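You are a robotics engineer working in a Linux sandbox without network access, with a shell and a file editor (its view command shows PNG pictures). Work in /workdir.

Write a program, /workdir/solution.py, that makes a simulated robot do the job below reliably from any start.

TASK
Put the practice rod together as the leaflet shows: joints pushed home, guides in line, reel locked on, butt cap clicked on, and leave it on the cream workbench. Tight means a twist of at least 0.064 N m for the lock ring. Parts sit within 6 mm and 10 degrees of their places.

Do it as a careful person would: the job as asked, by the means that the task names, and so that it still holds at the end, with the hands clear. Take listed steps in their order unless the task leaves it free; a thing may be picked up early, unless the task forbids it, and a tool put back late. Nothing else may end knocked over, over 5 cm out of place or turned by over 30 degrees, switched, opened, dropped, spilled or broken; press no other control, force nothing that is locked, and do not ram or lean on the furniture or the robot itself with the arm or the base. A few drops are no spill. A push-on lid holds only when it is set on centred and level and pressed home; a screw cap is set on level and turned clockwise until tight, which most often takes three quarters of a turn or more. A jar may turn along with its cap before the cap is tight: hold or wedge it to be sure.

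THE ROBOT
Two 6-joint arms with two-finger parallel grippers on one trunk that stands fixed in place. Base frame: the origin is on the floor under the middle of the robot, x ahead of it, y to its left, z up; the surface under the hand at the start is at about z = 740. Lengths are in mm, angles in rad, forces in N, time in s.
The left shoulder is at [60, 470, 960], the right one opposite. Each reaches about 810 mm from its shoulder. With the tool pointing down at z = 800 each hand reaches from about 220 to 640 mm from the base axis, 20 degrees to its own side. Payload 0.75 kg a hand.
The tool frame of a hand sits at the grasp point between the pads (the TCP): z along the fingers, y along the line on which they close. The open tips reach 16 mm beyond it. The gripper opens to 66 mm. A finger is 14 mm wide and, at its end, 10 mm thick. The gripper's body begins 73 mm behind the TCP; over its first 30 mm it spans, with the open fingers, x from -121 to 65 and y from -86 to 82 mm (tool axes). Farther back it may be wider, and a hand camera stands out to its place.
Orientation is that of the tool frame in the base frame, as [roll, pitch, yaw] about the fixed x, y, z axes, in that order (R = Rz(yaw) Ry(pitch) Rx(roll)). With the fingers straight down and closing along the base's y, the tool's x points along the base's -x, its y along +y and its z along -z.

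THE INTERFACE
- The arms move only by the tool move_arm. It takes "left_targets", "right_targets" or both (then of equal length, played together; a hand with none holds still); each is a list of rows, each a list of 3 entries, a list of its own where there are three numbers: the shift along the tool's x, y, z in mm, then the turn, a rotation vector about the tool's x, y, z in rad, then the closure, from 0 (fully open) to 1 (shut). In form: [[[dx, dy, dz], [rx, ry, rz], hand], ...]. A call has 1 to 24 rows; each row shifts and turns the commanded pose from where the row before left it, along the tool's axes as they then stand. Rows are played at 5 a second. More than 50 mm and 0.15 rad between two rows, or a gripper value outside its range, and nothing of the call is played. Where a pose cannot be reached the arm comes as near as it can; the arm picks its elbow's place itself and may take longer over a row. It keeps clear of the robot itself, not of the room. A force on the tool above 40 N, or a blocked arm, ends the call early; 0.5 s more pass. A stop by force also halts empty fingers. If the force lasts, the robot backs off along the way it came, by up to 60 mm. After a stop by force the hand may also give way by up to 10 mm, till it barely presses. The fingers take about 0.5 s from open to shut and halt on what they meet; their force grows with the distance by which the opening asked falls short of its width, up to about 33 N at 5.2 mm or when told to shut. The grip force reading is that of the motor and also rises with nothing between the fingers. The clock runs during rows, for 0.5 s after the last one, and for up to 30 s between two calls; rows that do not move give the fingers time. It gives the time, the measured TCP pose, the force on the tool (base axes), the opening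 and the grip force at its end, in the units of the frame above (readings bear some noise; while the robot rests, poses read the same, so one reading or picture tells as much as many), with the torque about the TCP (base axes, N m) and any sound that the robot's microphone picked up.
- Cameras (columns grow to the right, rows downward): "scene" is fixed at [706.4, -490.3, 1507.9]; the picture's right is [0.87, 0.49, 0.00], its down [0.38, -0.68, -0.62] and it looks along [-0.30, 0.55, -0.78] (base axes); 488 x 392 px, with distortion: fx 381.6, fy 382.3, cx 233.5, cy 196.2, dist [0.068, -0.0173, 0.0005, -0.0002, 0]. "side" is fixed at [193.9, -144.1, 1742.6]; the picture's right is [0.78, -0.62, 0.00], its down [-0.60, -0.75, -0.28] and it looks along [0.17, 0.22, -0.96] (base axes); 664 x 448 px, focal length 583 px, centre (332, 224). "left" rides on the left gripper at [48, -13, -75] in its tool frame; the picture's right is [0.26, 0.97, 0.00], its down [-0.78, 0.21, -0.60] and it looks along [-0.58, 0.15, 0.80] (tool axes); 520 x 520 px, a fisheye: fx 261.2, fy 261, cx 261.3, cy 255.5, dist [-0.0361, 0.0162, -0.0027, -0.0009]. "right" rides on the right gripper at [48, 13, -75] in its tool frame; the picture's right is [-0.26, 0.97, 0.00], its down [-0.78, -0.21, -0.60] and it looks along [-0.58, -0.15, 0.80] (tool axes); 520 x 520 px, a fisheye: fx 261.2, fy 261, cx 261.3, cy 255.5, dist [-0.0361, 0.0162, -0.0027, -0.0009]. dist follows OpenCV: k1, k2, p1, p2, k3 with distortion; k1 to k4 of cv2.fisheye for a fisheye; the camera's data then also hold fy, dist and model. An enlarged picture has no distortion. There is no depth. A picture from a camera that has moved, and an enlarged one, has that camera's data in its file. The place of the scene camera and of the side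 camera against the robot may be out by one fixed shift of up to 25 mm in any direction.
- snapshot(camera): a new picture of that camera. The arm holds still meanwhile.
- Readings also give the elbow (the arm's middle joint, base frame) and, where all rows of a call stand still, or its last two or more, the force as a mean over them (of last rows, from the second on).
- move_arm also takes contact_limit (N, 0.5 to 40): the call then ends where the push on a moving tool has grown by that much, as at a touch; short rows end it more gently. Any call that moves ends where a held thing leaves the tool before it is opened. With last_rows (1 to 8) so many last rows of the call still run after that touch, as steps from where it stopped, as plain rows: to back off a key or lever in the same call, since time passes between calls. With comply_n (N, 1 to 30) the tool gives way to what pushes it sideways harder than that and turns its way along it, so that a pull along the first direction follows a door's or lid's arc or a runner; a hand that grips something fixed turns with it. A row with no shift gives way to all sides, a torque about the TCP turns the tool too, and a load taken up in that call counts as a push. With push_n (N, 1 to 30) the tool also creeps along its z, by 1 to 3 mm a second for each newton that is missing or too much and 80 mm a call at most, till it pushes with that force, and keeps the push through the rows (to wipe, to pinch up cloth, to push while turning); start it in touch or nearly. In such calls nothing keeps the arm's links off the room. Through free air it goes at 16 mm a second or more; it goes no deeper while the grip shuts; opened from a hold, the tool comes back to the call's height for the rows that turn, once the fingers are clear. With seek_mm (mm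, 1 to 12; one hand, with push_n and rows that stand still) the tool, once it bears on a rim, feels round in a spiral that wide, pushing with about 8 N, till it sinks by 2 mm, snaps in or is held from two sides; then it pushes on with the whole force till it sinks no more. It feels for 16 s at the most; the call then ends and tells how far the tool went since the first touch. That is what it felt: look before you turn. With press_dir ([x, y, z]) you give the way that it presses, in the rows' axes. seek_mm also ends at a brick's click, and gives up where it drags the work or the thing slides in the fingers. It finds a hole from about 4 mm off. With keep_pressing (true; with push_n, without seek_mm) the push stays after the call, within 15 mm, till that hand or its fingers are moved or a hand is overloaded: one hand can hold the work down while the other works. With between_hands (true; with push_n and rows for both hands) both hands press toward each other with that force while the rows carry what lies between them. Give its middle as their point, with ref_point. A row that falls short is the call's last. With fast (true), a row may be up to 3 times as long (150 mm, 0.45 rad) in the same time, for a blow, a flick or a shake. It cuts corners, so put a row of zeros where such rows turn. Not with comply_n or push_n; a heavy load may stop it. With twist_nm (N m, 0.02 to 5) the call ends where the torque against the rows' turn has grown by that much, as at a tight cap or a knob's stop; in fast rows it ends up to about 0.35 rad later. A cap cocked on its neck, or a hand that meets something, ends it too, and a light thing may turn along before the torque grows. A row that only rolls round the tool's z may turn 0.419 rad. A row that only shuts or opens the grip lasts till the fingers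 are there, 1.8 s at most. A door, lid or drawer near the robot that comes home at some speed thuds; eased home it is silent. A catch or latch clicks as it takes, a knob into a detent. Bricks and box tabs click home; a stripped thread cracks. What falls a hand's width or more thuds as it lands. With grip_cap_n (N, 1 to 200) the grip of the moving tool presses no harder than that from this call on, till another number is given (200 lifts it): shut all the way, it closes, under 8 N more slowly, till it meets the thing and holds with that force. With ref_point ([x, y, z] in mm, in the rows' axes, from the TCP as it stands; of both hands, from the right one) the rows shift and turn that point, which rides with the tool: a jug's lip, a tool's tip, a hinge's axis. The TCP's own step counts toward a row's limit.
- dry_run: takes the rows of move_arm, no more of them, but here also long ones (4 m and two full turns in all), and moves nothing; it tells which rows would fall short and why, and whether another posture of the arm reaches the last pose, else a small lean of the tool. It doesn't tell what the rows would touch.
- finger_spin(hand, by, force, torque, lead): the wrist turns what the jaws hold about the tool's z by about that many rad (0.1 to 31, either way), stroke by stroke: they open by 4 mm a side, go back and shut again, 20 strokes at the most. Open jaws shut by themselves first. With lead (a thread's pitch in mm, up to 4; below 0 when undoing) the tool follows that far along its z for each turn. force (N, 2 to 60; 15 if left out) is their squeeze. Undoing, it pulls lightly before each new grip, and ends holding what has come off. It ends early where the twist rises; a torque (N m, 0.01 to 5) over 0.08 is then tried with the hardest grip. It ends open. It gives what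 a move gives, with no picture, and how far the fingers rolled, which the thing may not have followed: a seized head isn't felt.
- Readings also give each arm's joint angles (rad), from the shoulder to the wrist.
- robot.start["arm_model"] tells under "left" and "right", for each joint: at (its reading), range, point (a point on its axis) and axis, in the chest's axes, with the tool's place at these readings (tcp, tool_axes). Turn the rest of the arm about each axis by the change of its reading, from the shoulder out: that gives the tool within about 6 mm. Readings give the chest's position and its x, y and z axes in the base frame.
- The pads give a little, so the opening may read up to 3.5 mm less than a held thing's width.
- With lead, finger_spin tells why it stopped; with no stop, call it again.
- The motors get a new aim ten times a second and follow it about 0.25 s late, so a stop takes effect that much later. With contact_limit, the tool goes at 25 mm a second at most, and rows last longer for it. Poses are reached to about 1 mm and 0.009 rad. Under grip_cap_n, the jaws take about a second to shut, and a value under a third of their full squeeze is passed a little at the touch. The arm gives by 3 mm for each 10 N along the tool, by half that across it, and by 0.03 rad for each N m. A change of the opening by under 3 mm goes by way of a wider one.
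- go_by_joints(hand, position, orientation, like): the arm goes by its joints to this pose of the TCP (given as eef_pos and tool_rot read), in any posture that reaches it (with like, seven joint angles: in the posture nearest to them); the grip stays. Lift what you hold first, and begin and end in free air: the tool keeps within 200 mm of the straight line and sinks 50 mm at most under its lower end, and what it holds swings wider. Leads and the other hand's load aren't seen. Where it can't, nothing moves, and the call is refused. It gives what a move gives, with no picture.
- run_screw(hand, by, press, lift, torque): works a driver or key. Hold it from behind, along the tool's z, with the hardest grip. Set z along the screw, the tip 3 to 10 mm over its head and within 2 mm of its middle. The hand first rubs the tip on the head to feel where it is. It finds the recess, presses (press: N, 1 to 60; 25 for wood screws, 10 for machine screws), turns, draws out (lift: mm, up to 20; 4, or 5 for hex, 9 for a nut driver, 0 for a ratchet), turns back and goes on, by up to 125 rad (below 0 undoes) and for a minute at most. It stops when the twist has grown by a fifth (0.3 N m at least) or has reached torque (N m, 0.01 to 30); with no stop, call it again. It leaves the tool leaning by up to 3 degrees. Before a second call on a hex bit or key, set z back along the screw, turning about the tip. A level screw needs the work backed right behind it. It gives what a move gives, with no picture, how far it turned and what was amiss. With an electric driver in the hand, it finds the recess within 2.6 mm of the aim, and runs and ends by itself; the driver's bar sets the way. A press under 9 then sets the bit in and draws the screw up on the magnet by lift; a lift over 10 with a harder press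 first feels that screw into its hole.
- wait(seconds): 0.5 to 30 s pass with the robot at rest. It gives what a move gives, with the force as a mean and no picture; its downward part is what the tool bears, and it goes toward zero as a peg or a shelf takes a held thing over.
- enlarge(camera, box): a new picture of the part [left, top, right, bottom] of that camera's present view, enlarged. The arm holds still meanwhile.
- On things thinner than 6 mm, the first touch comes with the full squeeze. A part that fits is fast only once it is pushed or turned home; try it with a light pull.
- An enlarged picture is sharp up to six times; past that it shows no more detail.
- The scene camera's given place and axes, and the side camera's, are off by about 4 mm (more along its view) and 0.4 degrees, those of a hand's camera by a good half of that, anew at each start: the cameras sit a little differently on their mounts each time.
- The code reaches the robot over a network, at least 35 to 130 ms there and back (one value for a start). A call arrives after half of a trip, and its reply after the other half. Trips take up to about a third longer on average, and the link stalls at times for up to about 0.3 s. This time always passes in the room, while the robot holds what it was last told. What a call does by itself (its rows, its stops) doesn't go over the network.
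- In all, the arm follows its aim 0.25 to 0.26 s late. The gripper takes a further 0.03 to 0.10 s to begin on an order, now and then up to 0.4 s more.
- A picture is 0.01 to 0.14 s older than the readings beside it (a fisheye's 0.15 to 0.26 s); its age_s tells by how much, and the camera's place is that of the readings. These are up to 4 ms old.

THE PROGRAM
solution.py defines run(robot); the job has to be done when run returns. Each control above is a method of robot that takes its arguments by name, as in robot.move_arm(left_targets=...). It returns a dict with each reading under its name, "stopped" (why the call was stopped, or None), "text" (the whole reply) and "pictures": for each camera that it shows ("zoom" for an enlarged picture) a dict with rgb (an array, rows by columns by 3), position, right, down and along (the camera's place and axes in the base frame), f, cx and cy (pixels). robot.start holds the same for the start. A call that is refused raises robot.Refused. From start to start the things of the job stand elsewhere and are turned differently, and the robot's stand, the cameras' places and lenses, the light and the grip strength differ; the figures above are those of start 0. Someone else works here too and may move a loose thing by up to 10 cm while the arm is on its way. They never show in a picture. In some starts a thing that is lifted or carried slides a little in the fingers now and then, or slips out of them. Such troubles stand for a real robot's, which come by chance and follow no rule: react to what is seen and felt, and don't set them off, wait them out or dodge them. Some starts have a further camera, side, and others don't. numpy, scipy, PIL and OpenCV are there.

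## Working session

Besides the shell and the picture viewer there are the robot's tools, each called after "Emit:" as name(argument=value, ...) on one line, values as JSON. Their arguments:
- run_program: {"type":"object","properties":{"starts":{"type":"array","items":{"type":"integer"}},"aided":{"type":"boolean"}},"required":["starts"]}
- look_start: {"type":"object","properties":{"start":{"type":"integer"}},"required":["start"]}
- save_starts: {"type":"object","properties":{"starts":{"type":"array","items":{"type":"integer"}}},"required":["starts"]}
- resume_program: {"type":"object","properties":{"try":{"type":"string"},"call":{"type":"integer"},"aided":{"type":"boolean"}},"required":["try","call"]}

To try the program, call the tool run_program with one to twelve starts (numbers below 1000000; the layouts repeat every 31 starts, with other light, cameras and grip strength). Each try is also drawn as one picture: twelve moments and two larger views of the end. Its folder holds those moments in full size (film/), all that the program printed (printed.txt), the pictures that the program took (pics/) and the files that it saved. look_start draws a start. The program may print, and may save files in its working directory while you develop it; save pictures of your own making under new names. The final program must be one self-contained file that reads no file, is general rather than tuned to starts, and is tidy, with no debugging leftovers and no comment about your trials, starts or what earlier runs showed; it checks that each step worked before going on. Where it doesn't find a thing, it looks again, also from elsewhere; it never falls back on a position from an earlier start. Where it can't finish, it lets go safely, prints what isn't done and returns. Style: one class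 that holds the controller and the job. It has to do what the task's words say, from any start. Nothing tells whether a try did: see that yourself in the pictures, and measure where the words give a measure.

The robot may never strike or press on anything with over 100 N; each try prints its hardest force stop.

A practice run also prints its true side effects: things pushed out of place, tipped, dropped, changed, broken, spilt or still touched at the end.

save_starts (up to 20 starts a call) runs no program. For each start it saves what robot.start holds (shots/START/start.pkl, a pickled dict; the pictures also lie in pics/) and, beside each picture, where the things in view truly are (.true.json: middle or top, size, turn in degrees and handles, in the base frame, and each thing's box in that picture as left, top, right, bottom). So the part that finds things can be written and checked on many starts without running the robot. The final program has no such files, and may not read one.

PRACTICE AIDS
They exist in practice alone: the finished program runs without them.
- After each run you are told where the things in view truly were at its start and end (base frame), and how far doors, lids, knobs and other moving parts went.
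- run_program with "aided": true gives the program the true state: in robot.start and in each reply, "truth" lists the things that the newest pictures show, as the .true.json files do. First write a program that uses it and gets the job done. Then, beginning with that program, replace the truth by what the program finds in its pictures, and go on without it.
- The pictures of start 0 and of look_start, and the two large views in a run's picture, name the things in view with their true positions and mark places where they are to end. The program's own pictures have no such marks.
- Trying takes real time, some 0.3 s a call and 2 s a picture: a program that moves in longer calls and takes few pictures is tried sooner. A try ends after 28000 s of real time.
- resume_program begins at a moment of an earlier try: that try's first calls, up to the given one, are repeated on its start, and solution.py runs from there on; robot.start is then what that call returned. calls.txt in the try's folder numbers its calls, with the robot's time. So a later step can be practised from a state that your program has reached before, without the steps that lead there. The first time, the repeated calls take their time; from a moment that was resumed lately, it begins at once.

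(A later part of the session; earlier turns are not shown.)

```bash
cd /workdir; cat src/d_arm.py src/e_ctrl.py
```

```text
# ---------------------------------------------------------------- the arms

HANDS = ('left', 'right')
OTHER = {'left': 'right', 'right': 'left'}
SIDE = {'left': 1, 'right': -1}
SHOULDER = {h: np.array([60, 470 * SIDE[h], 960.0]) for h in HANDS}
SENSE = {h: np.array([-SIDE[h], 1, 1, -SIDE[h], 1, -SIDE[h]]) for h in HANDS}
UPPER, FORE, WRIST, KINK = 305.85, 300.0, 199.75, 0.19595
LIMITS = np.array([(-3.05, 3.05), (-1.81, 1.22), (0.04, 3.10), (-3.05, 3.05), (-1.83, 2.19), (-3.05, 3.05)])
WEIGHT = np.array([3, 3, 2.5, 1, 1, 0.6])
PAD = np.array([3.3, 0, 5.0])


def links(hand, q):
    """Elbow, wrist and tool pose at the joint angles q."""
    base = turn(2, q[0])
    elbow = SHOULDER[hand] + UPPER * (base @ turn(1, q[1] + KINK))[:, 2]
    fore = base @ turn(1, q[1] + q[2] - np.pi / 2)
    wrist = elbow + FORE * fore[:, 0]
    R = fore @ turn(0, q[3]) @ turn(1, q[4]) @ turn(0, q[5]) @ turn(1, np.pi / 2)
    return elbow, wrist, pose(R, wrist + WRIST * R[:, 2])


def forward(hand, q):
    return links(hand, q)[2]


def leeway(q):
    """How far each joint is from its limits, and the wrist from lying straight."""
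    return np.r_[np.minimum(q - LIMITS[:, 0], LIMITS[:, 1] - q), abs(q[4]) - 0.2]


def posture(hand, T, margin=0.0, bend=1):
    """The joint angles that put the tool at T, the wrist bent down (1) or up (-1); None if there are none."""
    w = T[:3, 3] - WRIST * T[:3, 2] - SHOULDER[hand]
    d = norm(w)
    if not 60 < d < UPPER + FORE - 2 - 100 * margin:
        return None
    q0 = np.arctan2(w[1], w[0])
    q1 = np.arccos(w[2] / d) - np.arccos((UPPER ** 2 + d * d - FORE ** 2) / (2 * UPPER * d)) - KINK
    q2 = np.pi + KINK - np.arccos((UPPER ** 2 + FORE ** 2 - d * d) / (2 * UPPER * FORE))
    M = (turn(2, q0) @ turn(1, q1 + q2 - np.pi / 2)).T @ T[:3, :3]
    q3, q4 = np.arctan2(bend * M[1, 2], -bend * M[2, 2]), bend * np.arccos(np.clip(M[0, 2], -1, 1))
    N = (turn(0, q3) @ turn(1, q4)).T @ M
    q = np.array([q0, q1, q2, q3, q4, np.arctan2(N[1, 0], -N[2, 0])])
    return q if leeway(q).min() > margin else None


def effort(d):
    """How much trouble a change of the joint angles is; above all, one that winds the hand round."""
    return np.hypot(norm(d * WEIGHT), d[3] + d[5])


def gap(A, B):
    """Shift and turn that lead from pose A to pose B, in the outer frame's axes."""
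    return np.r_[B[:3, 3] - A[:3, 3], rotvec(B[:3, :3] @ A[:3, :3].T)]


def between(A, B, t):
    d = t * gap(A, B)
    return pose(rot(d[3:]) @ A[:3, :3], A[:3, 3] + d[:3])


def grasp(part, s, way, facing, tilt=0.0, pad=PAD):
    """The tool pose that holds a rod part at s, reaching in along `way`.

    The hand's camera lies toward the butt (facing 1) or toward the tip (-1); the fingers
    lean that way by `tilt`.
    """
    R = axes_xz(facing * part[:3, 0], way) @ turn(1, tilt)
    return pose(R, at(part, s * X) - R @ pad)


CORE = {'reel': HUB + 4 * Y, 'ring': 15 * X, 'cap': 16 * X}
NEAR_END = {'red': 78, 'yellow': 78, 'green': 58, 'blue': 58, 'white': 58, 'butt': 68}
OPENING = {**dict.fromkeys(SECTIONS, 28), 'butt': 42, 'reel': 66, 'ring': 44, 'cap': 44}
GRIP = pose(axes_xz(-Z, -X), (PAD[2] + 15) * Z)


def grasp_from_above(name, part, yaw, lean):
    """The tool pose that holds the lying reel, or the standing ring or cap."""
    R = axes_xz(turn(2, yaw) @ -part[:3, 2] * [1, 1, 0], -Z) @ turn(1, lean)
    return pose(R, at(part, CORE[name]) - R @ (PAD * [name == 'reel', 0, 1]))


def grips(name, stray, by_middle):
    """The ways to pick a part up, each with its cost; each gives the tool's pose from the part's.

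    A stray rod part may lie on the bare bench or across another, so it is taken with the fingertips.
    """
    if name in FITTINGS:
        yaws = range(-30, 31, 15) if name == 'reel' else range(-90, 91, 30)
        return [(abs(lean) + abs(yaw) / 25, partial(grasp_from_above, name, yaw=yaw * DEG, lean=lean * DEG))
                for lean in range(-30, 31, 5) for yaw in yaws]
    places = [(0, NEAR_END[name], {'red': 0, 'yellow': 22}.get(name, 20))] + [(32, 78, 15)] * (name == 'red')
    places = places * (not by_middle) + [(120, s, tilt) for s in (110, 130, 150) for tilt in (-15, 0, 15)] * (stray or name == 'butt')
    pad = PAD + stray * (3 if name == 'butt' else 5) * Z
    return [(cost + abs(lean) + 30 * (abs(lean) > 30),
             lambda T, s=s, tilt=tilt, lean=lean: grasp(T, s, rot(T[:3, 0] * lean * DEG) @ -Z, -1, tilt * DEG, pad))
            for cost, s, tilt in places for lean in range(-40, 41, 5)]


def centred(name, H):
    """A part's pose in the hand once the pads have pressed it into the plane between them."""
    core = CORE.get(name, grip_place(H) * X)
    axis = H[:3, int(name == 'reel')]
    return shift(0, -at(H, core)[1], 0) @ spin(np.cross(axis, axis * [1, 0, 1]), at(H, core)) @ H


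def grip_place(H):
    """Where along a rod part a hand holds it."""
    return at(inv(H), PAD)[0]


def grip_roll(H):
    """From which side a hand holds a rod part: 0 with the guides turned away from it."""
    return np.arctan2(-H[2, 1], H[2, 2])


FINGER_BALLS = np.array([(3, side * y, z, r) for side in (-1, 1)
                         for y, z, r in ((2, 10, 7), (6, -3, 12), (12, -22, 18), (24, -48, 26))], float)
HAND_BALLS = np.array([(0, y, -88, 34 - abs(y) / 8) for y in (-62, -31, 0, 31, 62)] + [
    (50, -13, -80, 18), (-92, 0, -96, 33), (-50, 0, -105, 24), (0, 0, -125, 42), (0, 0, -162, 48)])
ALONG_ARM = np.linspace(0, 1, 7)[:, None]


def at4(T, B):
    """Balls (x, y, z, radius), moved by T."""
    B = np.reshape(B, (-1, 4))
    return np.column_stack([at(T, B[:, :3]), B[:, 3]])


def hand_balls(hand, width):
    """Balls that cover the fingers (the first eight) and the rest of a hand, in the tool's frame."""
    return np.vstack([FINGER_BALLS + np.sign(FINGER_BALLS) * [0, width / 2, 0, 0], HAND_BALLS * [1, SIDE[hand], 1, 1]])


def balls(hand, q, width, load=()):
    """Balls that cover a hand, its arm, and what it holds."""
    elbow, wrist, T = links(hand, q)
    arm = np.vstack([np.r_[a, ra] + ALONG_ARM * np.r_[b - a, rb - ra]
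                     for a, b, ra, rb in ((wrist, elbow, 48, 42), (elbow, SHOULDER[hand], 55, 60))])
    return at4(T, hand_balls(hand, width)), arm, at4(T, load)


def apart(a, b):
    """The least distance between two sets of balls."""
    if not len(a) or not len(b):
        return 1e3
    return (cdist(a[:, :3], b[:, :3]) - a[:, 3:] - b[:, 3]).min()


def leaflet_clearance(B, back):
    """How far each ball's middle is from the leaflet, which leans away from a foot behind `back`."""
    return np.maximum((back - B[:, 0] + 0.45 * (B[:, 2] - BENCH)) * 0.91, B[:, 2] - 1010)


def room_clearance(B, room):
    """How far balls stay from the bench's things, the robot's deck and mast, the leaflet, the shelf and the next benches."""
    x, y, z, r = B.T
    deck = np.hypot(np.maximum(x - 195, 0), np.maximum(z - 832, 0))
    mast = np.maximum(x - 120, 1400 - z)
    leaflet = leaflet_clearance(B, room.back)
    shelf = np.maximum(room.edge + 335 - x, 1660 - z)
    beside = np.maximum(np.minimum(room.left - y, y - room.right), z - 1020)
    return (np.min([z - 780, deck, mast, leaflet, shelf, beside, room.edge + 640 - x], 0) - r).min()


BULK = {**{name: np.array([(s, 0, 0, 9) for s in np.linspace(0, LENGTH, 11)]) for name in SECTIONS},
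        'butt': np.array([(s, 0, 0, 12) for s in np.linspace(0, BUTT, 16)]),
        'reel': np.array([(0, 3, 43, 34), (-22, 0, 2, 10), (22, 0, 2, 10), (0, 22, 43, 22)], float),
        'ring': np.array([(8, 0, 0, 16.0)]), 'cap': np.array([(10, 0, 0, 15.0)]),
        'rest': np.array([(x, y, -38, 20.0) for x in np.linspace(-95, 95, 7) for y in np.linspace(-82, 82, 7)] +
                         [(x, y, -6, 10) for x in (-60, 60) for y in np.linspace(-80, 80, 11)]),
        'cradle': np.array([(x, y, -38, 20.0) for x in np.linspace(68, 188, 6) for y in (-14, 14)] +
                           [(x, y, -8, 9) for x in (83, 173) for y in (-16, 0, 16)])}


MOUNT = {'left': pose(rot([-0.5441, -0.4184, 1.2642]), [48, -13, -75.3]),
         'right': pose(rot([-0.4489, -0.582, 1.7593]), [48, 13, -75.3])}
DOWN = axes_xz(-X, -Z)
PARK = {h: pose(DOWN, [300, 380 * SIDE[h], 1020]) for h in HANDS}
STOW = {h: pose(turn(2, 1.3 * SIDE[h]) @ DOWN, [130, 700 * SIDE[h], 1080]) for h in HANDS}
LAYING = posture('right', pose(axes_xz(Y, -Z), [300, -330, 860]))
PICKER = {**dict.fromkeys(SECTIONS, 'left'), **dict.fromkeys(('butt', *FITTINGS), 'right')}


def hold(hand, name, s, roll, play, side):
    """A hand's grip on the rod: by which part, where, from which side give or take `play`, and which way it faces."""
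    return Bag(hand=hand, name=name, s=s, roll=roll * DEG, play=play * DEG, side=side)


# While a part is the rod's last: the grip in which the next one is fitted, and a spare grip for the other hand.
HOLDS = {**{name: (hold('right', name, 155, roll, 8, 1), hold('left', name, NEAR_END[name], roll - 180, 25, -1))
            for name, roll in (('red', 197), ('yellow', 156), ('green', 134), ('blue', 200))},
         'white': (hold('left', 'white', 155, 190, 8, 1), hold('right', 'blue', 60, 197, 8, 1)),
         'butt': (hold('left', 'butt', 135, -45, 15, 1), hold('right', 'butt', 80, 90, 4, -1))}


class Setback(Exception):
    """A step did not work; it may be tried again."""


class RodBuilder:
    """The controller of both arms, and the job."""

    def __init__(self, robot):
        self.robot = robot
        self.joints, self.width, self.clicks = {}, {}, 0
        self.note(robot.start)
        self.aim, self.plan = dict(self.joints), dict(self.joints)
        self.offset = {h: np.zeros(6) for h in HANDS}
        self.lag = {h: np.array([[-3, -24, -9, -3, -3, -3], [3, 10, 6, 3, 3, 3]]) * 1e-3 for h in HANDS}
        self.trend = {h: np.zeros(6) for h in HANDS}
        self.closure = {h: 0.0 for h in HANDS}
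        self.mount, self.lens = dict(MOUNT), robot.start['pictures']
        self.room = Bag(edge=200, back=540, left=640, right=-580)
        self.dice = np.random.default_rng(0)
        self.place, self.strays, self.search_near = {}, set(), np.array([450, 220])
        self.held = {h: None for h in HANDS}
        self.rod, self.fitted, self.twist = ['red'], {}, 0.0
        self.calibrated = self.locked = self.laid_down = False
        self.skew, self.way_out = np.eye(4), None
        self.setback, self.failures, self.start_afresh = None, 0, False

    # ------------------------------------------------------------- moving

    def note(self, reply):
        self.reply = reply
        self.clicks += any(word in reply.get('text', '').partition('heard')[2] for word in ('snap', 'click'))
        for h in HANDS:
            self.joints[h] = np.delete(reply[h + '_joint angles'], 2) * SENSE[h]
            self.width[h] = reply[h + '_width']

    def angles(self, hand):
        return self.joints[hand] + self.offset[hand]

    def tool(self, hand):
        return forward(hand, self.angles(hand))

    def planned(self, hand):
        return forward(hand, self.plan[hand])

    def reach(self, hand, T, bend=None):
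        q = posture(hand, T, 0, bend or np.sign(self.plan[hand][4]))
        if q is None:
            raise Setback(f'the {hand} hand cannot reach {T[:3, 3].round()}')
        return q

    def path(self, hand, goal):
        """Joint angles on the way to given joint angles, or on the straight way to a pose."""
        if goal.ndim == 1:
            return np.linspace(self.plan[hand], goal, 25)
        way = [self.reach(hand, between(self.planned(hand), goal, t)) for t in np.linspace(0, 1, 25)[1:]]
        return np.array([self.plan[hand], *way])

    def rows(self, hand, way):
        """Rows that lead through the joint angles, each joint aimed ahead by what its friction holds it back."""
        rows, (low, high) = [], self.lag[hand]
        for q in way:
            self.trend[hand] = np.clip(self.trend[hand] + (q - self.plan[hand]) / 0.0015, -1, 1)
            aim = q - self.offset[hand] + (high + low + self.trend[hand] * (high - low)) / 2
            d = gap(forward(hand, self.aim[hand]), forward(hand, aim))
            aim = self.aim[hand] + (aim - self.aim[hand]) / max(1, norm(d[:3]) / 47, norm(d[3:]) / 0.143)
            step = inv(forward(hand, self.aim[hand])) @ forward(hand, aim)
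            rows.append([step[:3, 3].tolist(), rotvec(step[:3, :3]).tolist(), self.closure[hand]])
            self.aim[hand], self.plan[hand] = aim, q
        return rows

    def anchor(self, hand):
        """Commands the pose in which an arm stands, so that the rows that follow start from a known one."""
        self.plan[hand], self.trend[hand] = self.angles(hand), np.zeros(6)
        self.aim[hand] = self.joints[hand] + self.lag[hand].mean(0)
        T = forward(hand, self.aim[hand])
        with suppress(self.robot.Refused):
            self.note(self.robot.go_by_joints(hand=hand, position=T[:3, 3].tolist(), like=list(self.reply[hand + '_joint angles']),
                                              orientation=Rotation.from_matrix(T[:3, :3]).as_euler('xyz').tolist()))
            log('anchored', hand, (self.aim[hand] - self.joints[hand]) * 1e3)

    def play(self, ways, rest=1, **options):
        """Leads the hands through joint angles, one set a row, and learns from it how far the joints lag."""
        count = len(next(iter(ways.values()))) + rest
        ways = {h: np.vstack([way] + [way[-1]] * rest) for h, way in ways.items()}
        before = dict(self.joints)
        for i in range(0, count, 24):
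            self.note(self.robot.move_arm(**{h + '_targets': self.rows(h, way[i:i + 24]) for h, way in ways.items()}, **options))
            watch(self)
            if self.reply['stopped']:
                for h in HANDS:
                    if h in ways or h in self.reply['stopped']:
                        self.aim[h], self.plan[h] = self.joints[h], self.angles(h)
                raise Setback(self.reply['stopped'])
            astray = i + 24 >= count and any(abs(self.joints[h] - self.aim[h]).max() > 0.5 for h in ways)
            if astray or 'out of reach' in self.reply['text']:
                for h in ways:
                    self.anchor(h)
                raise Setback('an arm fell short')
        for h in ways:
            for k in np.flatnonzero((abs(self.joints[h] - before[h]) > 0.08) & (abs(self.trend[h]) == 1)):
                side = int(self.trend[h][k] > 0)
                self.lag[h][side, k] += 0.3 * np.clip(self.aim[h][k] - self.joints[h][k] - self.lag[h][side, k], -0.01, 0.01)

    def move(self, goals, step=22, swing=0.1, **options):
        """Moves one or both hands; a row covers about `step` mm and `swing` rad at most."""
        ways = {h: self.path(h, goal) for h, goal in goals.items()}
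        count = 2
        for h, way in ways.items():
            poses = [forward(h, q) for q in way]
            d = np.array([gap(a, b) for a, b in zip(poses, poses[1:])])
            count = max(count, 24 * norm(d[:, :3]).max() / step, 24 * norm(d[:, 3:]).max() / swing,
                        24 * abs(np.diff(way, axis=0)).max() / 0.2)
        pace = np.ones(int(np.ceil(count))) if count < 6 else np.r_[0.3, 0.7, np.ones(int(count) - 1), 0.7, 0.3]
        t = 24 * np.cumsum(pace) / pace.sum()
        self.play({h: np.column_stack([np.interp(t, range(25), c) for c in way.T]) for h, way in ways.items()}, **options)

    def nudge(self, hand, d, **pace):
        self.move({hand: shift(d) @ self.planned(hand)}, **pace)

    def lower(self, hand, goal, beyond=0):
        """Lowers a hand to a pose, and in small steps so far beyond it. Where it bears on something, it eases off and stays."""
        sag, free = (self.planned(hand) - self.tool(hand))[2, 3], self.reply[hand + '_force'][2]
        self.move({hand: shift(0, 0, max(0, sag)) @ goal}, step=6)
        for _ in range(10):
            above = self.tool(hand)[2, 3] - goal[2, 3] + beyond
            log('   lower', above, self.reply[hand + '_force'][2] - free)
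            if self.reply[hand + '_force'][2] > free + 8:
                return self.nudge(hand, 3 * Z)
            if above < 2:
                return
            self.nudge(hand, -min(above, 3) * Z)

    def relax(self, *hands):
        """Takes the push out of the arms, where they stand."""
        for h in hands:
            self.plan[h], self.trend[h] = self.angles(h), np.zeros(6)
        self.play({h: [self.plan[h]] for h in hands})

    def grip(self, hand, width, rows=3):
        """Opens or shuts the fingers while the arm stands."""
        self.closure[hand] = float(np.clip(1 - width / 66, 0, 1))
        self.play({hand: [self.plan[hand]]}, rows - 1)

    # ----------------------------------------------------------- planning

    def load(self, hand):
        """Balls that cover what a hand holds, in the tool's frame."""
        part = self.held[hand]
        if not part:
            return ()
        if part.name not in self.rod:
            return at4(part.H, BULK[part.name])
        k = self.rod.index(part.name)
        B = [at4(shift(PITCH * (i - k), 0, 0), BULK[name]) for i, name in enumerate(self.rod)]
        return at4(part.H, np.vstack(B + [at4(T, BULK[name]) for name, T in self.fitted.items()]))

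    def clearance(self, hand, way):
        """For each of these joint angles: the room to the other arm, and to everything else."""
        other = OTHER[hand]
        still = np.vstack(balls(other, self.angles(other), self.width[other], self.load(other)))
        width, carried, room = max(self.width[hand], 66 * (1 - self.closure[hand])), self.load(hand), []
        for q in way:
            body, arm, load = balls(hand, q, width, carried)
            moving = np.vstack([body, arm[:-3], load])
            room.append((apart(moving, still), min(apart(load, arm), room_clearance(moving, self.room))))
        return np.array(room)

    def leaning(self, hand, way):
        """How much a long rod leans at worst that can bend or swing in the grip; up to 1 is harmless."""
        part = self.held[hand]
        if hand != self.holder() or len(self.rod) < 3 or self.fitted or part.name == 'butt' and grip_place(part.H) > 100:
            return 0
        return max(np.arccos(-(forward(hand, q) @ part.H)[2, 0]) for q in way) / (0.35 if part.name == 'butt' else 0.6)

    def route(self, hand, end):
        """Joint angles by which an arm gets through free air to `end`, or None."""
        start = self.plan[hand]
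        ends = self.clearance(hand, (start, end))
        if ends[1, 0] < 0:
            return None
        stops, dice = [start, end], self.dice
        lean = max(1, 1.1 * self.leaning(hand, stops)) + self.failures

        def roomy(way):
            need = np.minimum(*[c - 3 + 25 * norm((way - q) * WEIGHT)[:, None] for c, q in zip(ends, (start, end))])
            return self.leaning(hand, way) < lean and (self.clearance(hand, way) >= np.minimum(20, need)).all()

        @lru_cache(None)
        def free(i, k):
            way = np.linspace(stops[i], stops[k], int(norm((stops[k] - stops[i]) * WEIGHT) / 0.08) + 6)
            return all(roomy(way[first::6]) for first in (3, 1, 4, 2, 0, 5))

        if free(0, 1):
            return stops
        for k in range(6000):
            q = start + dice.random() * (end - start) + dice.standard_normal(6) * dice.uniform(0.2, 1.6) / WEIGHT
            if k % 2:
                T = between(forward(hand, start), forward(hand, end), dice.random())
                T = shift(dice.normal(0, 110, 3)) @ spin(dice.normal(0, (0.15, 0.15, 1.2)), T[:3, 3]) @ T
                q = posture(hand, T, 0, np.sign(q[4]))
            if q is not None and leeway(q).min() > 0.1 and roomy(q[None]):
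                stops.append(q)
                if len(stops) > 200:
                    break
        cost = cdist(stops * WEIGHT, stops * WEIGHT) + 0.5
        for _ in range(2000):
            onward, chain = dijkstra(cost, indices=1, return_predecessors=True)[1], [0]
            if onward[0] < 0:
                break
            while chain[-1] != 1:
                chain.append(onward[chain[-1]])
            blocked = next((leg for leg in zip(chain, chain[1:]) if not free(*sorted(leg))), None)
            if blocked is None:
                return [stops[i] for i in chain]
            cost[blocked] = cost[blocked[::-1]] = 0

    def park(self, hand, spots=PARK):
        """Takes a hand out of the way: an empty one to its spot, and a full one to its own side, upright as it is."""
        bend, poses = 1, [spots[hand]]
        if self.held[hand]:
            bend, poses = np.sign(self.plan[hand][4]), []
        poses += [pose(turn(2, a * SIDE[hand]) @ self.planned(hand)[:3, :3], (x, 340 * SIDE[hand], z))
                  for a in (0, 0.6, 1.2) for x, z in ((330, 1020), (420, 1020), (420, 1150))]
        for T in poses:
            q = posture(hand, T, 0.08, bend)
            if q is not None and self.clearance(hand, [q]).min() > 15:
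                return self.travel(hand, q, False)

    def make_way(self, hand, needed):
        """Shifts a hand aside, by as little as frees the room that the balls `needed` take."""
        ways = unit([(x, y * SIDE[hand], z) for x in (0, -1) for y in (1, 0) for z in (0, 1)][:-2] + [Z - X])
        if apart(np.vstack(balls(hand, self.plan[hand], self.width[hand], self.load(hand))), needed) > 30:
            return
        for d in [far * way for far in (50, 100, 160, 230, 320) for way in ways]:
            q = posture(hand, shift(d) @ self.planned(hand), 0.08, np.sign(self.plan[hand][4]))
            if (q is not None and apart(np.vstack(balls(hand, q, self.width[hand], self.load(hand))), needed) > 40
                    and self.clearance(hand, [q]).min() > 15):
                return self.travel(hand, q, False)
        self.park(hand)

    def travel(self, hand, goal, yielding=True):
        """Takes a hand through free air to a pose or to joint angles; the other arm makes way if it has to."""
        end = goal if goal.ndim == 1 else self.reach(hand, goal)
        if yielding:
            self.make_way(OTHER[hand], np.vstack(balls(hand, end, 66, self.load(hand))))
        for _ in range(3):
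            route = self.route(hand, end)
            if route is None and yielding:
                log('making way (park) for', hand)
                self.park(OTHER[hand], STOW)
                route = self.route(hand, end)
            if route is None:
                log('NO WAY', self.clearance(hand, (self.plan[hand], end)).ravel())
                keep(self, 'noway', hand, end)
                break
            log('travel', hand, len(route), self.clearance(hand, [route[0], end]).ravel().round())
            try:
                for q in route[1:]:
                    self.move({hand: q}, step=30, swing=0.08 if len(self.load(hand)) > 15 else 0.12)
                log('   residual', hand, gap(self.tool(hand), self.planned(hand)) * S6)
                return
            except Setback:
                log('SHORT', self.joints[hand], end)
                if self.reply['stopped']:
                    raise
        raise Setback(f'there is no free way for the {hand} hand')

    def stage(self, scene, centre, toward, then=()):
        """Finds where in the air two hands best work together, and gives each hand's first posture there.

        `scene(u)` gives each hand's poses in the rod's frame, and a cost, for a free number u. The point
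        `centre` of the rod comes near the middle of the bench, and its butt end points about along `toward`;
        after a failure, somewhere else is preferred. `then` lists hands with a posture that they have to take next.
        """
        loads, wish = {h: self.load(h) for h in HANDS}, self.dice.normal(0, min(self.failures, 1.5), 6)
        top_heavy = (toward[2] == -1) * sum(map(len, loads.values())) / 4

        def strain(hand, way):
            if any(q is None for q in way) or np.ptp(way, axis=0).max() > 1.5:
                return 1e6
            edge = np.min([leeway(q) for q in way], 0) - [0, 0, 0.3, 0, -0.15, 0, 0.1]
            cost = 60 * (np.maximum(0.35 - edge, 0) ** 2).sum()
            for weight, q in [(max(0.2, len(loads[hand]) / 60), self.plan[hand])] + [(1.5, q) for h, q in then if h == hand]:
                cost += weight * effort(way[0] - q)
            return cost

        def trial(z):
            R = axes_xz(toward, -X) @ rot([0, 0.2 * z[3], 0.2 * z[4]]) @ turn(0, z[5] * 2)
            W = pose(R, [410, 0, 980] + z[:3] * [50, 70, 60]) @ shift(-centre, 0, 0)
            (poses, cost), ways = scene(z[6]), {}
            for h in poses:
                ways[h] = min(([posture(h, W @ T, 0.06, bend) for T in poses[h]] for bend in (1, -1)), key=partial(strain, h))
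                swinging = np.cross(W[:3, 0], Z) @ (W @ poses[h][0])[:3, 1]
                cost += strain(h, ways[h]) + max(top_heavy, len(loads[h]) / 8) * swinging ** 2
            for k in (0, -1) if cost < 1e6 else ():
                (body_a, arm_a, load_a), (body_b, arm_b, load_b) = (balls(h, ways[h][k], 20, loads[h]) for h in poses)
                bodies = np.vstack([body_a, body_b, load_a, load_b])
                room = [room_clearance(np.vstack([bodies, arm_a[:-3], arm_b[:-3]]), self.room), apart(arm_a, arm_b),
                        apart(arm_a[1:], np.vstack([body_b, load_a, load_b])),
                        apart(arm_b[1:], np.vstack([body_a, load_a, load_b]))]
                cost += (np.maximum(40 - np.array(room), 0) ** 2).sum() / 150
            cost += 0.25 * norm((z[:6] - wish)[:6 if self.failures else 5]) ** 2
            return Bag(z=z, u=z[6], cost=cost, **{h: way[0] for h, way in ways.items()})

        tried = []
        while len(tried) < 8000 and sum(t.cost < 1e6 for t in tried) < 12:
            tried += [trial(z) for z in self.dice.normal(0, 1.3 if tried else 1, (500, 7))]
        for size in (0.4, 0.3, 0.2, 0.12, 0.08):
            tried = sorted(tried, key=lambda t: t.cost)[:5]
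            tried += [trial(z) for near in tried for z in near.z + size * self.dice.standard_normal((14, 7))]
        best = min(tried, key=lambda t: t.cost)
        log('stage', best.cost, best.z, best.left, best.right)
        if best.cost > 60:
            raise Setback('there is no room for both hands')
        return vars(best)
```

```bash
cd /workdir; cat src/f_see.py src/i_plan.py
```

```text
    # ------------------------------------------------------------- seeing

    def eye(self, hand):
        return self.tool(hand) @ self.mount[hand]

    def look(self, hand, points=None):
        """A picture from a hand's camera: the whole of it, or the part about some points."""
        if points is not None:
            uv = project(make_view(self.lens[hand], self.eye(hand)), np.array(points))
            half = max(44, np.ptp(uv, axis=0).max() / 2 + 12)
            if half < 130:
                u, v = np.clip((uv.min(0) + uv.max(0)) / 2, half, 520 - half)
                box = [float(x) for x in (u - half, v - half, u + half, v + half)]
                return make_view(self.robot.enlarge(camera=hand, box=box)['pictures']['zoom'], self.eye(hand))
        return make_view(self.robot.snapshot(camera=hand)['pictures'][hand], self.eye(hand))

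    def screens(self):
        return [(self.tool(h), fingers(self.width[h])) for h in HANDS]

    def shape(self, name, neighbours=1, fittings=FITTINGS):
        """A part together with its neighbours in the rod, and with what is fitted to it."""
        if name not in self.rod:
            return SHAPES[name]
        k = self.rod.index(name)
        parts = {other: shift(PITCH * (i - k), 0, 0) for i, other in enumerate(self.rod) if abs(i - k) <= neighbours}
        parts.update({other: T for other, T in self.fitted.items() if other in fittings and name == 'butt'})
        return [solid for other, T in parts.items() for solid in placed(SHAPES[other], T)]

    def see(self, hand, name, T, spread, frame):
        """Looks at a part that is expected at T, and gives its pose."""
        view, shape = self.look(hand), self.shape(name)
        found = fit(view, shape, T, frame, spread, self.screens(), widths=(1, 2.2, 4), enough=max(0.78, MERIT[name] + 0.05))
        log('see', hand, name, found.merit, found.colour, int(found.count), gap(frame, found.T @ inv(T) @ frame) * S6, view=view, shape=shape, T=found.T)
        mistaken = name in SECTIONS and name in self.place and not rightly_coloured(view, name, found.T, self.screens())
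        if mistaken or found.merit < MERIT[name]:
            if self.place.pop(name, None) is not None:
                self.search_near = frame[:2, 3]
            raise Setback(f'the {name} part is not where it was')
        return found.T

    def lookouts(self):
        """Postures in which a free hand sees the bench, patch by patch, from where the search begins."""
        patches = [np.r_[self.dice.normal((x, y), 15), BENCH] for x in (330, 470, 610) for y in range(-500, 501, 200)]
        for P in sorted(patches, key=lambda P: norm(P[:2] - self.search_near)):
            for hand, lean in product(HANDS if P[1] > 0 else HANDS[::-1], (0, 15, 30, 45)):
                R = level(pose(axes_xz(P - SHOULDER[hand], Z)), 0)[:3, :3] @ turn(1, -lean * DEG) @ DOWN
                q = posture(hand, pose(R, P - 280 * R[:, 2]), 0.08)
                if not self.held[hand] and q is not None and self.clearance(hand, [q])[0, 1] > 10:
                    yield hand, q
                    break

    def spot(self, hand, view, name):
        """Looks closely at the likely places of a thing in a view. Gives its pose, or None."""
        spread = {'rest': (6, 6, 12, 3, 3, 3), 'reel': (4, 4, 4, 2, 2, 10), 'ring': (3, 3, 2, 1, 1, 0.01),
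                  'cap': (3, 3, 2, 1, 1, 0.01)}.get(name, (5, 4, 8, 12, 2, 2))
        outline = np.vstack([P for _, P in pattern(name)]) @ np.eye(2, 3)
        for score, seed in scan(view, name):
            if score < {'rest': 0.4, 'ring': 0.75, 'cap': 0.75}.get(name, 0.55):
                break
            zoom = self.look(hand, at(seed, outline))
            found = best_fit(fit(zoom, self.shape(name), seed @ T, seed, spread, self.screens(), 4 if name == 'rest' else 1.5)
                             for T in lying(name)[1])
            log('spot', hand, name, float(score), found.T[:3, 3], name, found.merit, found.colour, view=zoom, shape=self.shape(name), T=found.T)
            if found.merit > MERIT[name] + 0.06 and rightly_coloured(zoom, name, found.T, self.screens()):
                return found.T

    def find(self, names):
        """Searches the bench till all these things are found. Gives the hand that looked last.

        Where the butt is first found, there is its cradle, which holds it with the hood to one side.
        """
        for hand, q in self.lookouts():
            self.closure[hand] = 0.0
            self.travel(hand, q)
            view = self.look(hand)
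            log('lookout', hand, self.tool(hand)[:3, 3], view=view)
            for name in [name for name in names if name not in self.place]:
                T = self.spot(hand, view, name)
                if T is not None:
                    self.place[name] = T
                    if name in SECTIONS:
                        self.strays.add(name)
                    if name == 'butt' and 'cradle' not in self.place:
                        self.place['cradle'], self.room.back = level(T, RESTING), at(T, BUTT / 2 * X)[0] + 40
                        self.place[name] = pose(axes_xz(T[:3, 0], np.cross(T[:3, 0], Z)), T[:3, 3])
            if all(name in self.place for name in names):
                return hand
        raise Setback('not found on the bench: ' + ', '.join(name for name in names if name not in self.place))

    # -------------------------------------------------------- calibrating

    def find_mount(self, hand):
        """Learns how the camera sits on the hand from where it sees the fingers."""
        view = self.look(hand)
        view.T = MOUNT[hand]
        found = fit(view, finger_outline(self.width[hand]), np.eye(4), shift(view.T[:3, 3]), (2.8, 2.2, 3.2, 0.2, 0.2, 0.2))
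        log('mount', hand, found.merit, (inv(found.T) @ MOUNT[hand])[:3, 3])
        if found.merit < 0.7:
            raise Setback(f'the {hand} camera does not show its fingers clearly')
        self.mount[hand] = inv(found.T) @ MOUNT[hand]

    def sight_poses(self, hand, target, count=6):
        """Postures that show a target and together tell the most about the joints' zero errors."""
        dice, choices, screen = self.dice, [], fingers(40)
        while len(choices) < 80:
            R = turn(1, dice.uniform(-1.5, 0.4)) @ turn(0, dice.uniform(-0.5, 0.5)) @ DOWN @ turn(2, dice.uniform(-2, 2))
            T = pose(R, dice.uniform((260, -170, 900), (480, 170, 1040)) + Y * max(0, SIDE[hand]) * 160)
            view, q = make_view({**self.lens[hand], 'rgb': 0}, T @ self.mount[hand]), posture(hand, T, 0.15)
            if (q is not None and abs(q[3]) < 2.2 and unit(view.T[:3, 3] - target)[2] > 0.45
                    and norm(project(view, target) - view.c) < 160 and self.clearance(hand, [q]).min() > 25
                    and not any(hides(f, self.mount[hand][:3, 3], at(inv(T), [target]))[0] for f in screen)):
                choices.append(q)
        known, chosen = np.eye(6) * 1e-2, []
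        gains = [np.column_stack([gap(forward(hand, q), forward(hand, q + d)) * [1, 1, 1, 200, 200, 200]
                                  for d in np.eye(6) * 1e-3]) for q in choices]
        for _ in range(count):
            i = max(range(len(choices)), key=lambda i: np.linalg.slogdet(known + gains[i].T @ gains[i])[1])
            known += gains[i].T @ gains[i]
            gains.pop(i)
            chosen.append(choices.pop(i))
        return sorted(chosen, key=lambda q: q[5])

    def reconcile(self, seen, T):
        """Takes the joints' zero errors, and the rest's pose near T, that best explain how it was seen."""
        def rest(x):
            return level(shift(*x[12:14], 0) @ T @ pose(turn(2, x[14])), RESTING)

        def misfit(x):
            errors = [gap(forward(h, q + x[6 * HANDS.index(h):][:6]), rest(x) @ inv(M)) / [1.5, 1.5, 1.5, 0.007, 0.007, 0.007]
                      for h, q, M in seen]
            return np.concatenate(errors + [x[:12] / np.tile([0.015, 0.015, 0.015, 0.04, 0.04, 0.04], 2)])

        best = least_squares(misfit, np.r_[self.offset['left'], self.offset['right'], 0, 0, 0], loss='soft_l1', f_scale=2, x_scale='jac')
        for h, offset in zip(HANDS, best.x[:12].reshape(2, 6)):
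            self.plan[h], self.offset[h] = self.plan[h] + offset - self.offset[h], offset
        return rest(best.x), np.median(norm(best.fun[:-12].reshape(-1, 6)))

    def calibrate(self):
        """Learns the arms' errors by looking at the section rest from many postures, and where the bench begins."""
        for hand in HANDS:
            self.park(hand)
            self.find_mount(hand)
        self.place.clear()
        hand = self.find(['rest'])
        T = self.place['rest']
        seen, views = [(hand, self.joints[hand], inv(self.tool(hand)) @ T)], []
        corners = [(x, y, 0) for x in (-115, 115) for y in (-90, 90)]
        for hand in (hand, OTHER[hand]):
            T, _ = self.reconcile(seen, T)
            for q in self.sight_poses(hand, T[:3, 3]):
                self.travel(hand, q)
                view = self.look(hand, at(T, corners))
                found = fit(view, SHAPES['rest'], T, view.T, (6, 6, 6, 2, 2, 2), self.screens(), 4, (1, 2, 3))
                found = fit(view, SHAPES['rest'], found.T, found.T, (4, 4, 4, 3, 3, 3), self.screens(), 4)
                log('cal', hand, found.merit, found.colour, gap(T, found.T) * S6, view=view, shape=SHAPES['rest'], T=found.T)
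                if found.merit > 0.62:
                    seen.append((hand, self.joints[hand], inv(self.tool(hand)) @ found.T))
                    T, _ = self.reconcile(seen, T)
            self.park(hand)
            views.append(self.look(hand))
        T, misfit = self.reconcile(seen, T)
        log('offsets', *[self.offset[h] / DEG for h in HANDS], T[:2, 3], np.arctan2(T[1, 0], T[0, 0]) / DEG, 'misfit', misfit, 'edge', front_edge(views))
        if misfit > 4 or min(sum(h == hand for h, *_ in seen) for hand in HANDS) < 4:
            raise Setback('the views of the section rest do not agree')
        self.place = {'rest': T, **{name: T @ slot for name, slot in SLOTS.items()}}
        self.room.edge, self.search_near, self.calibrated = front_edge(views), np.array([500, -130]), True

    # ------------------------------------------------------------ the job

    def missing(self):
        return [name for name in (*ORDER, *FITTINGS) if name not in self.rod and name not in self.fitted]

    def next_part(self):
        return 'ring' if 'ring' in self.fitted and not self.locked else next(iter(self.missing()), None)

    def holder(self):
        return next((h for h in HANDS if self.held[h] and self.held[h].name in self.rod), None)

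    def has(self, wanted):
        """Whether the rod is held about as wanted."""
        part = self.held[wanted.hand]
        return bool(part and part.name == wanted.name and part.H[0, 0] * wanted.side > 0
                    and abs(grip_place(part.H) - wanted.s) < (18 if part.name == 'butt' else 11)
                    and at(part.H, grip_place(part.H) * X)[2] < PAD[2] + 7
                    and abs(wrap(grip_roll(part.H) - wanted.roll)) < 20 * DEG + 1.5 * wanted.play)

    def step(self):
        """Does the next thing that the job needs, from however things stand."""
        if not self.calibrated:
            return self.calibrate()
        name, last, holder = self.next_part(), self.rod[-1], self.holder()
        wanted, spare = HOLDS[last][::1 if name else -1]
        ready, passed = self.has(wanted) and not self.start_afresh, wanted if holder == spare.hand else spare
        for hand, part in self.held.items():
            if part and hand != holder:
                if not ready or part.name != name or name in ORDER and grip_place(part.H) > 95:
                    return self.put_down(hand)
                return self.join(holder) if name in ORDER else getattr(self, 'fit_' + name)()
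        lost = [part for part in [last] * (not holder) + self.missing() if part not in self.place]
        if lost:
            return self.find(lost)
        for part in self.missing():
            if self.best_grip(PICKER[part], part, self.place[part]).cost > 190:
                if holder != OTHER[PICKER[part]]:
                    return self.pick(OTHER[PICKER[part]], part)
                if part == name:
                    return self.hand_over(holder, passed)
        if not holder:
            costs = {h: self.best_grip(h, last, self.place[last]).cost + 200 * (h != PICKER[last]) for h in HANDS}
            return self.pick(min(costs, key=costs.get), last)
        if not name and (ready or self.failures > 4):
            return self.put_down(holder)
        if not ready:
            self.start_afresh = False
            return self.hand_over(holder, passed)
        return self.return_to_ring() if name in self.fitted else self.pick(OTHER[holder], name)

    def regroup(self):
        """After a setback: parts the hands, and sees what they still hold. What cannot be made out is put down."""
        if self.way_out:
            self.withdraw()
        for hand in HANDS:
            if self.held[hand] and not self.holds(hand) and self.held[hand]:
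                self.park(hand)
                if not self.holds(hand) and self.held[hand]:
                    self.put_down(hand)

    def clear_hands(self):
        """Puts down whatever is still held, and parks the arms."""
        for hand in sorted(HANDS, key=lambda h: h == self.holder()):
            if self.held[hand]:
                self.put_down(hand)
        for hand in HANDS:
            self.park(hand, STOW)

    def attempt(self, action):
        """Does something after getting over the last setback, if there was one. Tells whether it went well."""
        try:
            if self.setback:
                self.regroup()
            self.setback = None
            action()
        except (Setback, self.robot.Refused, ValueError, cv2.error) as trouble:
            self.setback, self.failures = str(trouble), self.failures + 1
            self.start_afresh = self.failures % 4 == 0
            log('SETBACK', self.failures, trouble, trace(trouble))
        return not self.setback

    def build(self):
        for _ in range(150):
            if self.laid_down or self.failures > 14:
                break
            before = self.calibrated, self.next_part()
            self.attempt(self.step)
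            if before != (self.calibrated, self.next_part()):
                self.failures, self.start_afresh = 0, False
                log('DONE', before[1], self.robot.n)
        reason = self.setback
        cleared = any(self.attempt(self.clear_hands) for _ in range(4))
        undone = [f'the {name} part is not fitted' for name in self.missing()] + [what for what, done in (
            ('the lock ring is not tight', self.locked), ('no finished rod lies on the bench', self.laid_down),
            ('the hands are not clear', cleared)) if not done]
        print(f'Not done: {"; ".join(undone)}. Last trouble: {reason}.' if undone else 'The rod is put together and lies on the bench.')


def run(robot):
    RodBuilder(robot).build()
```

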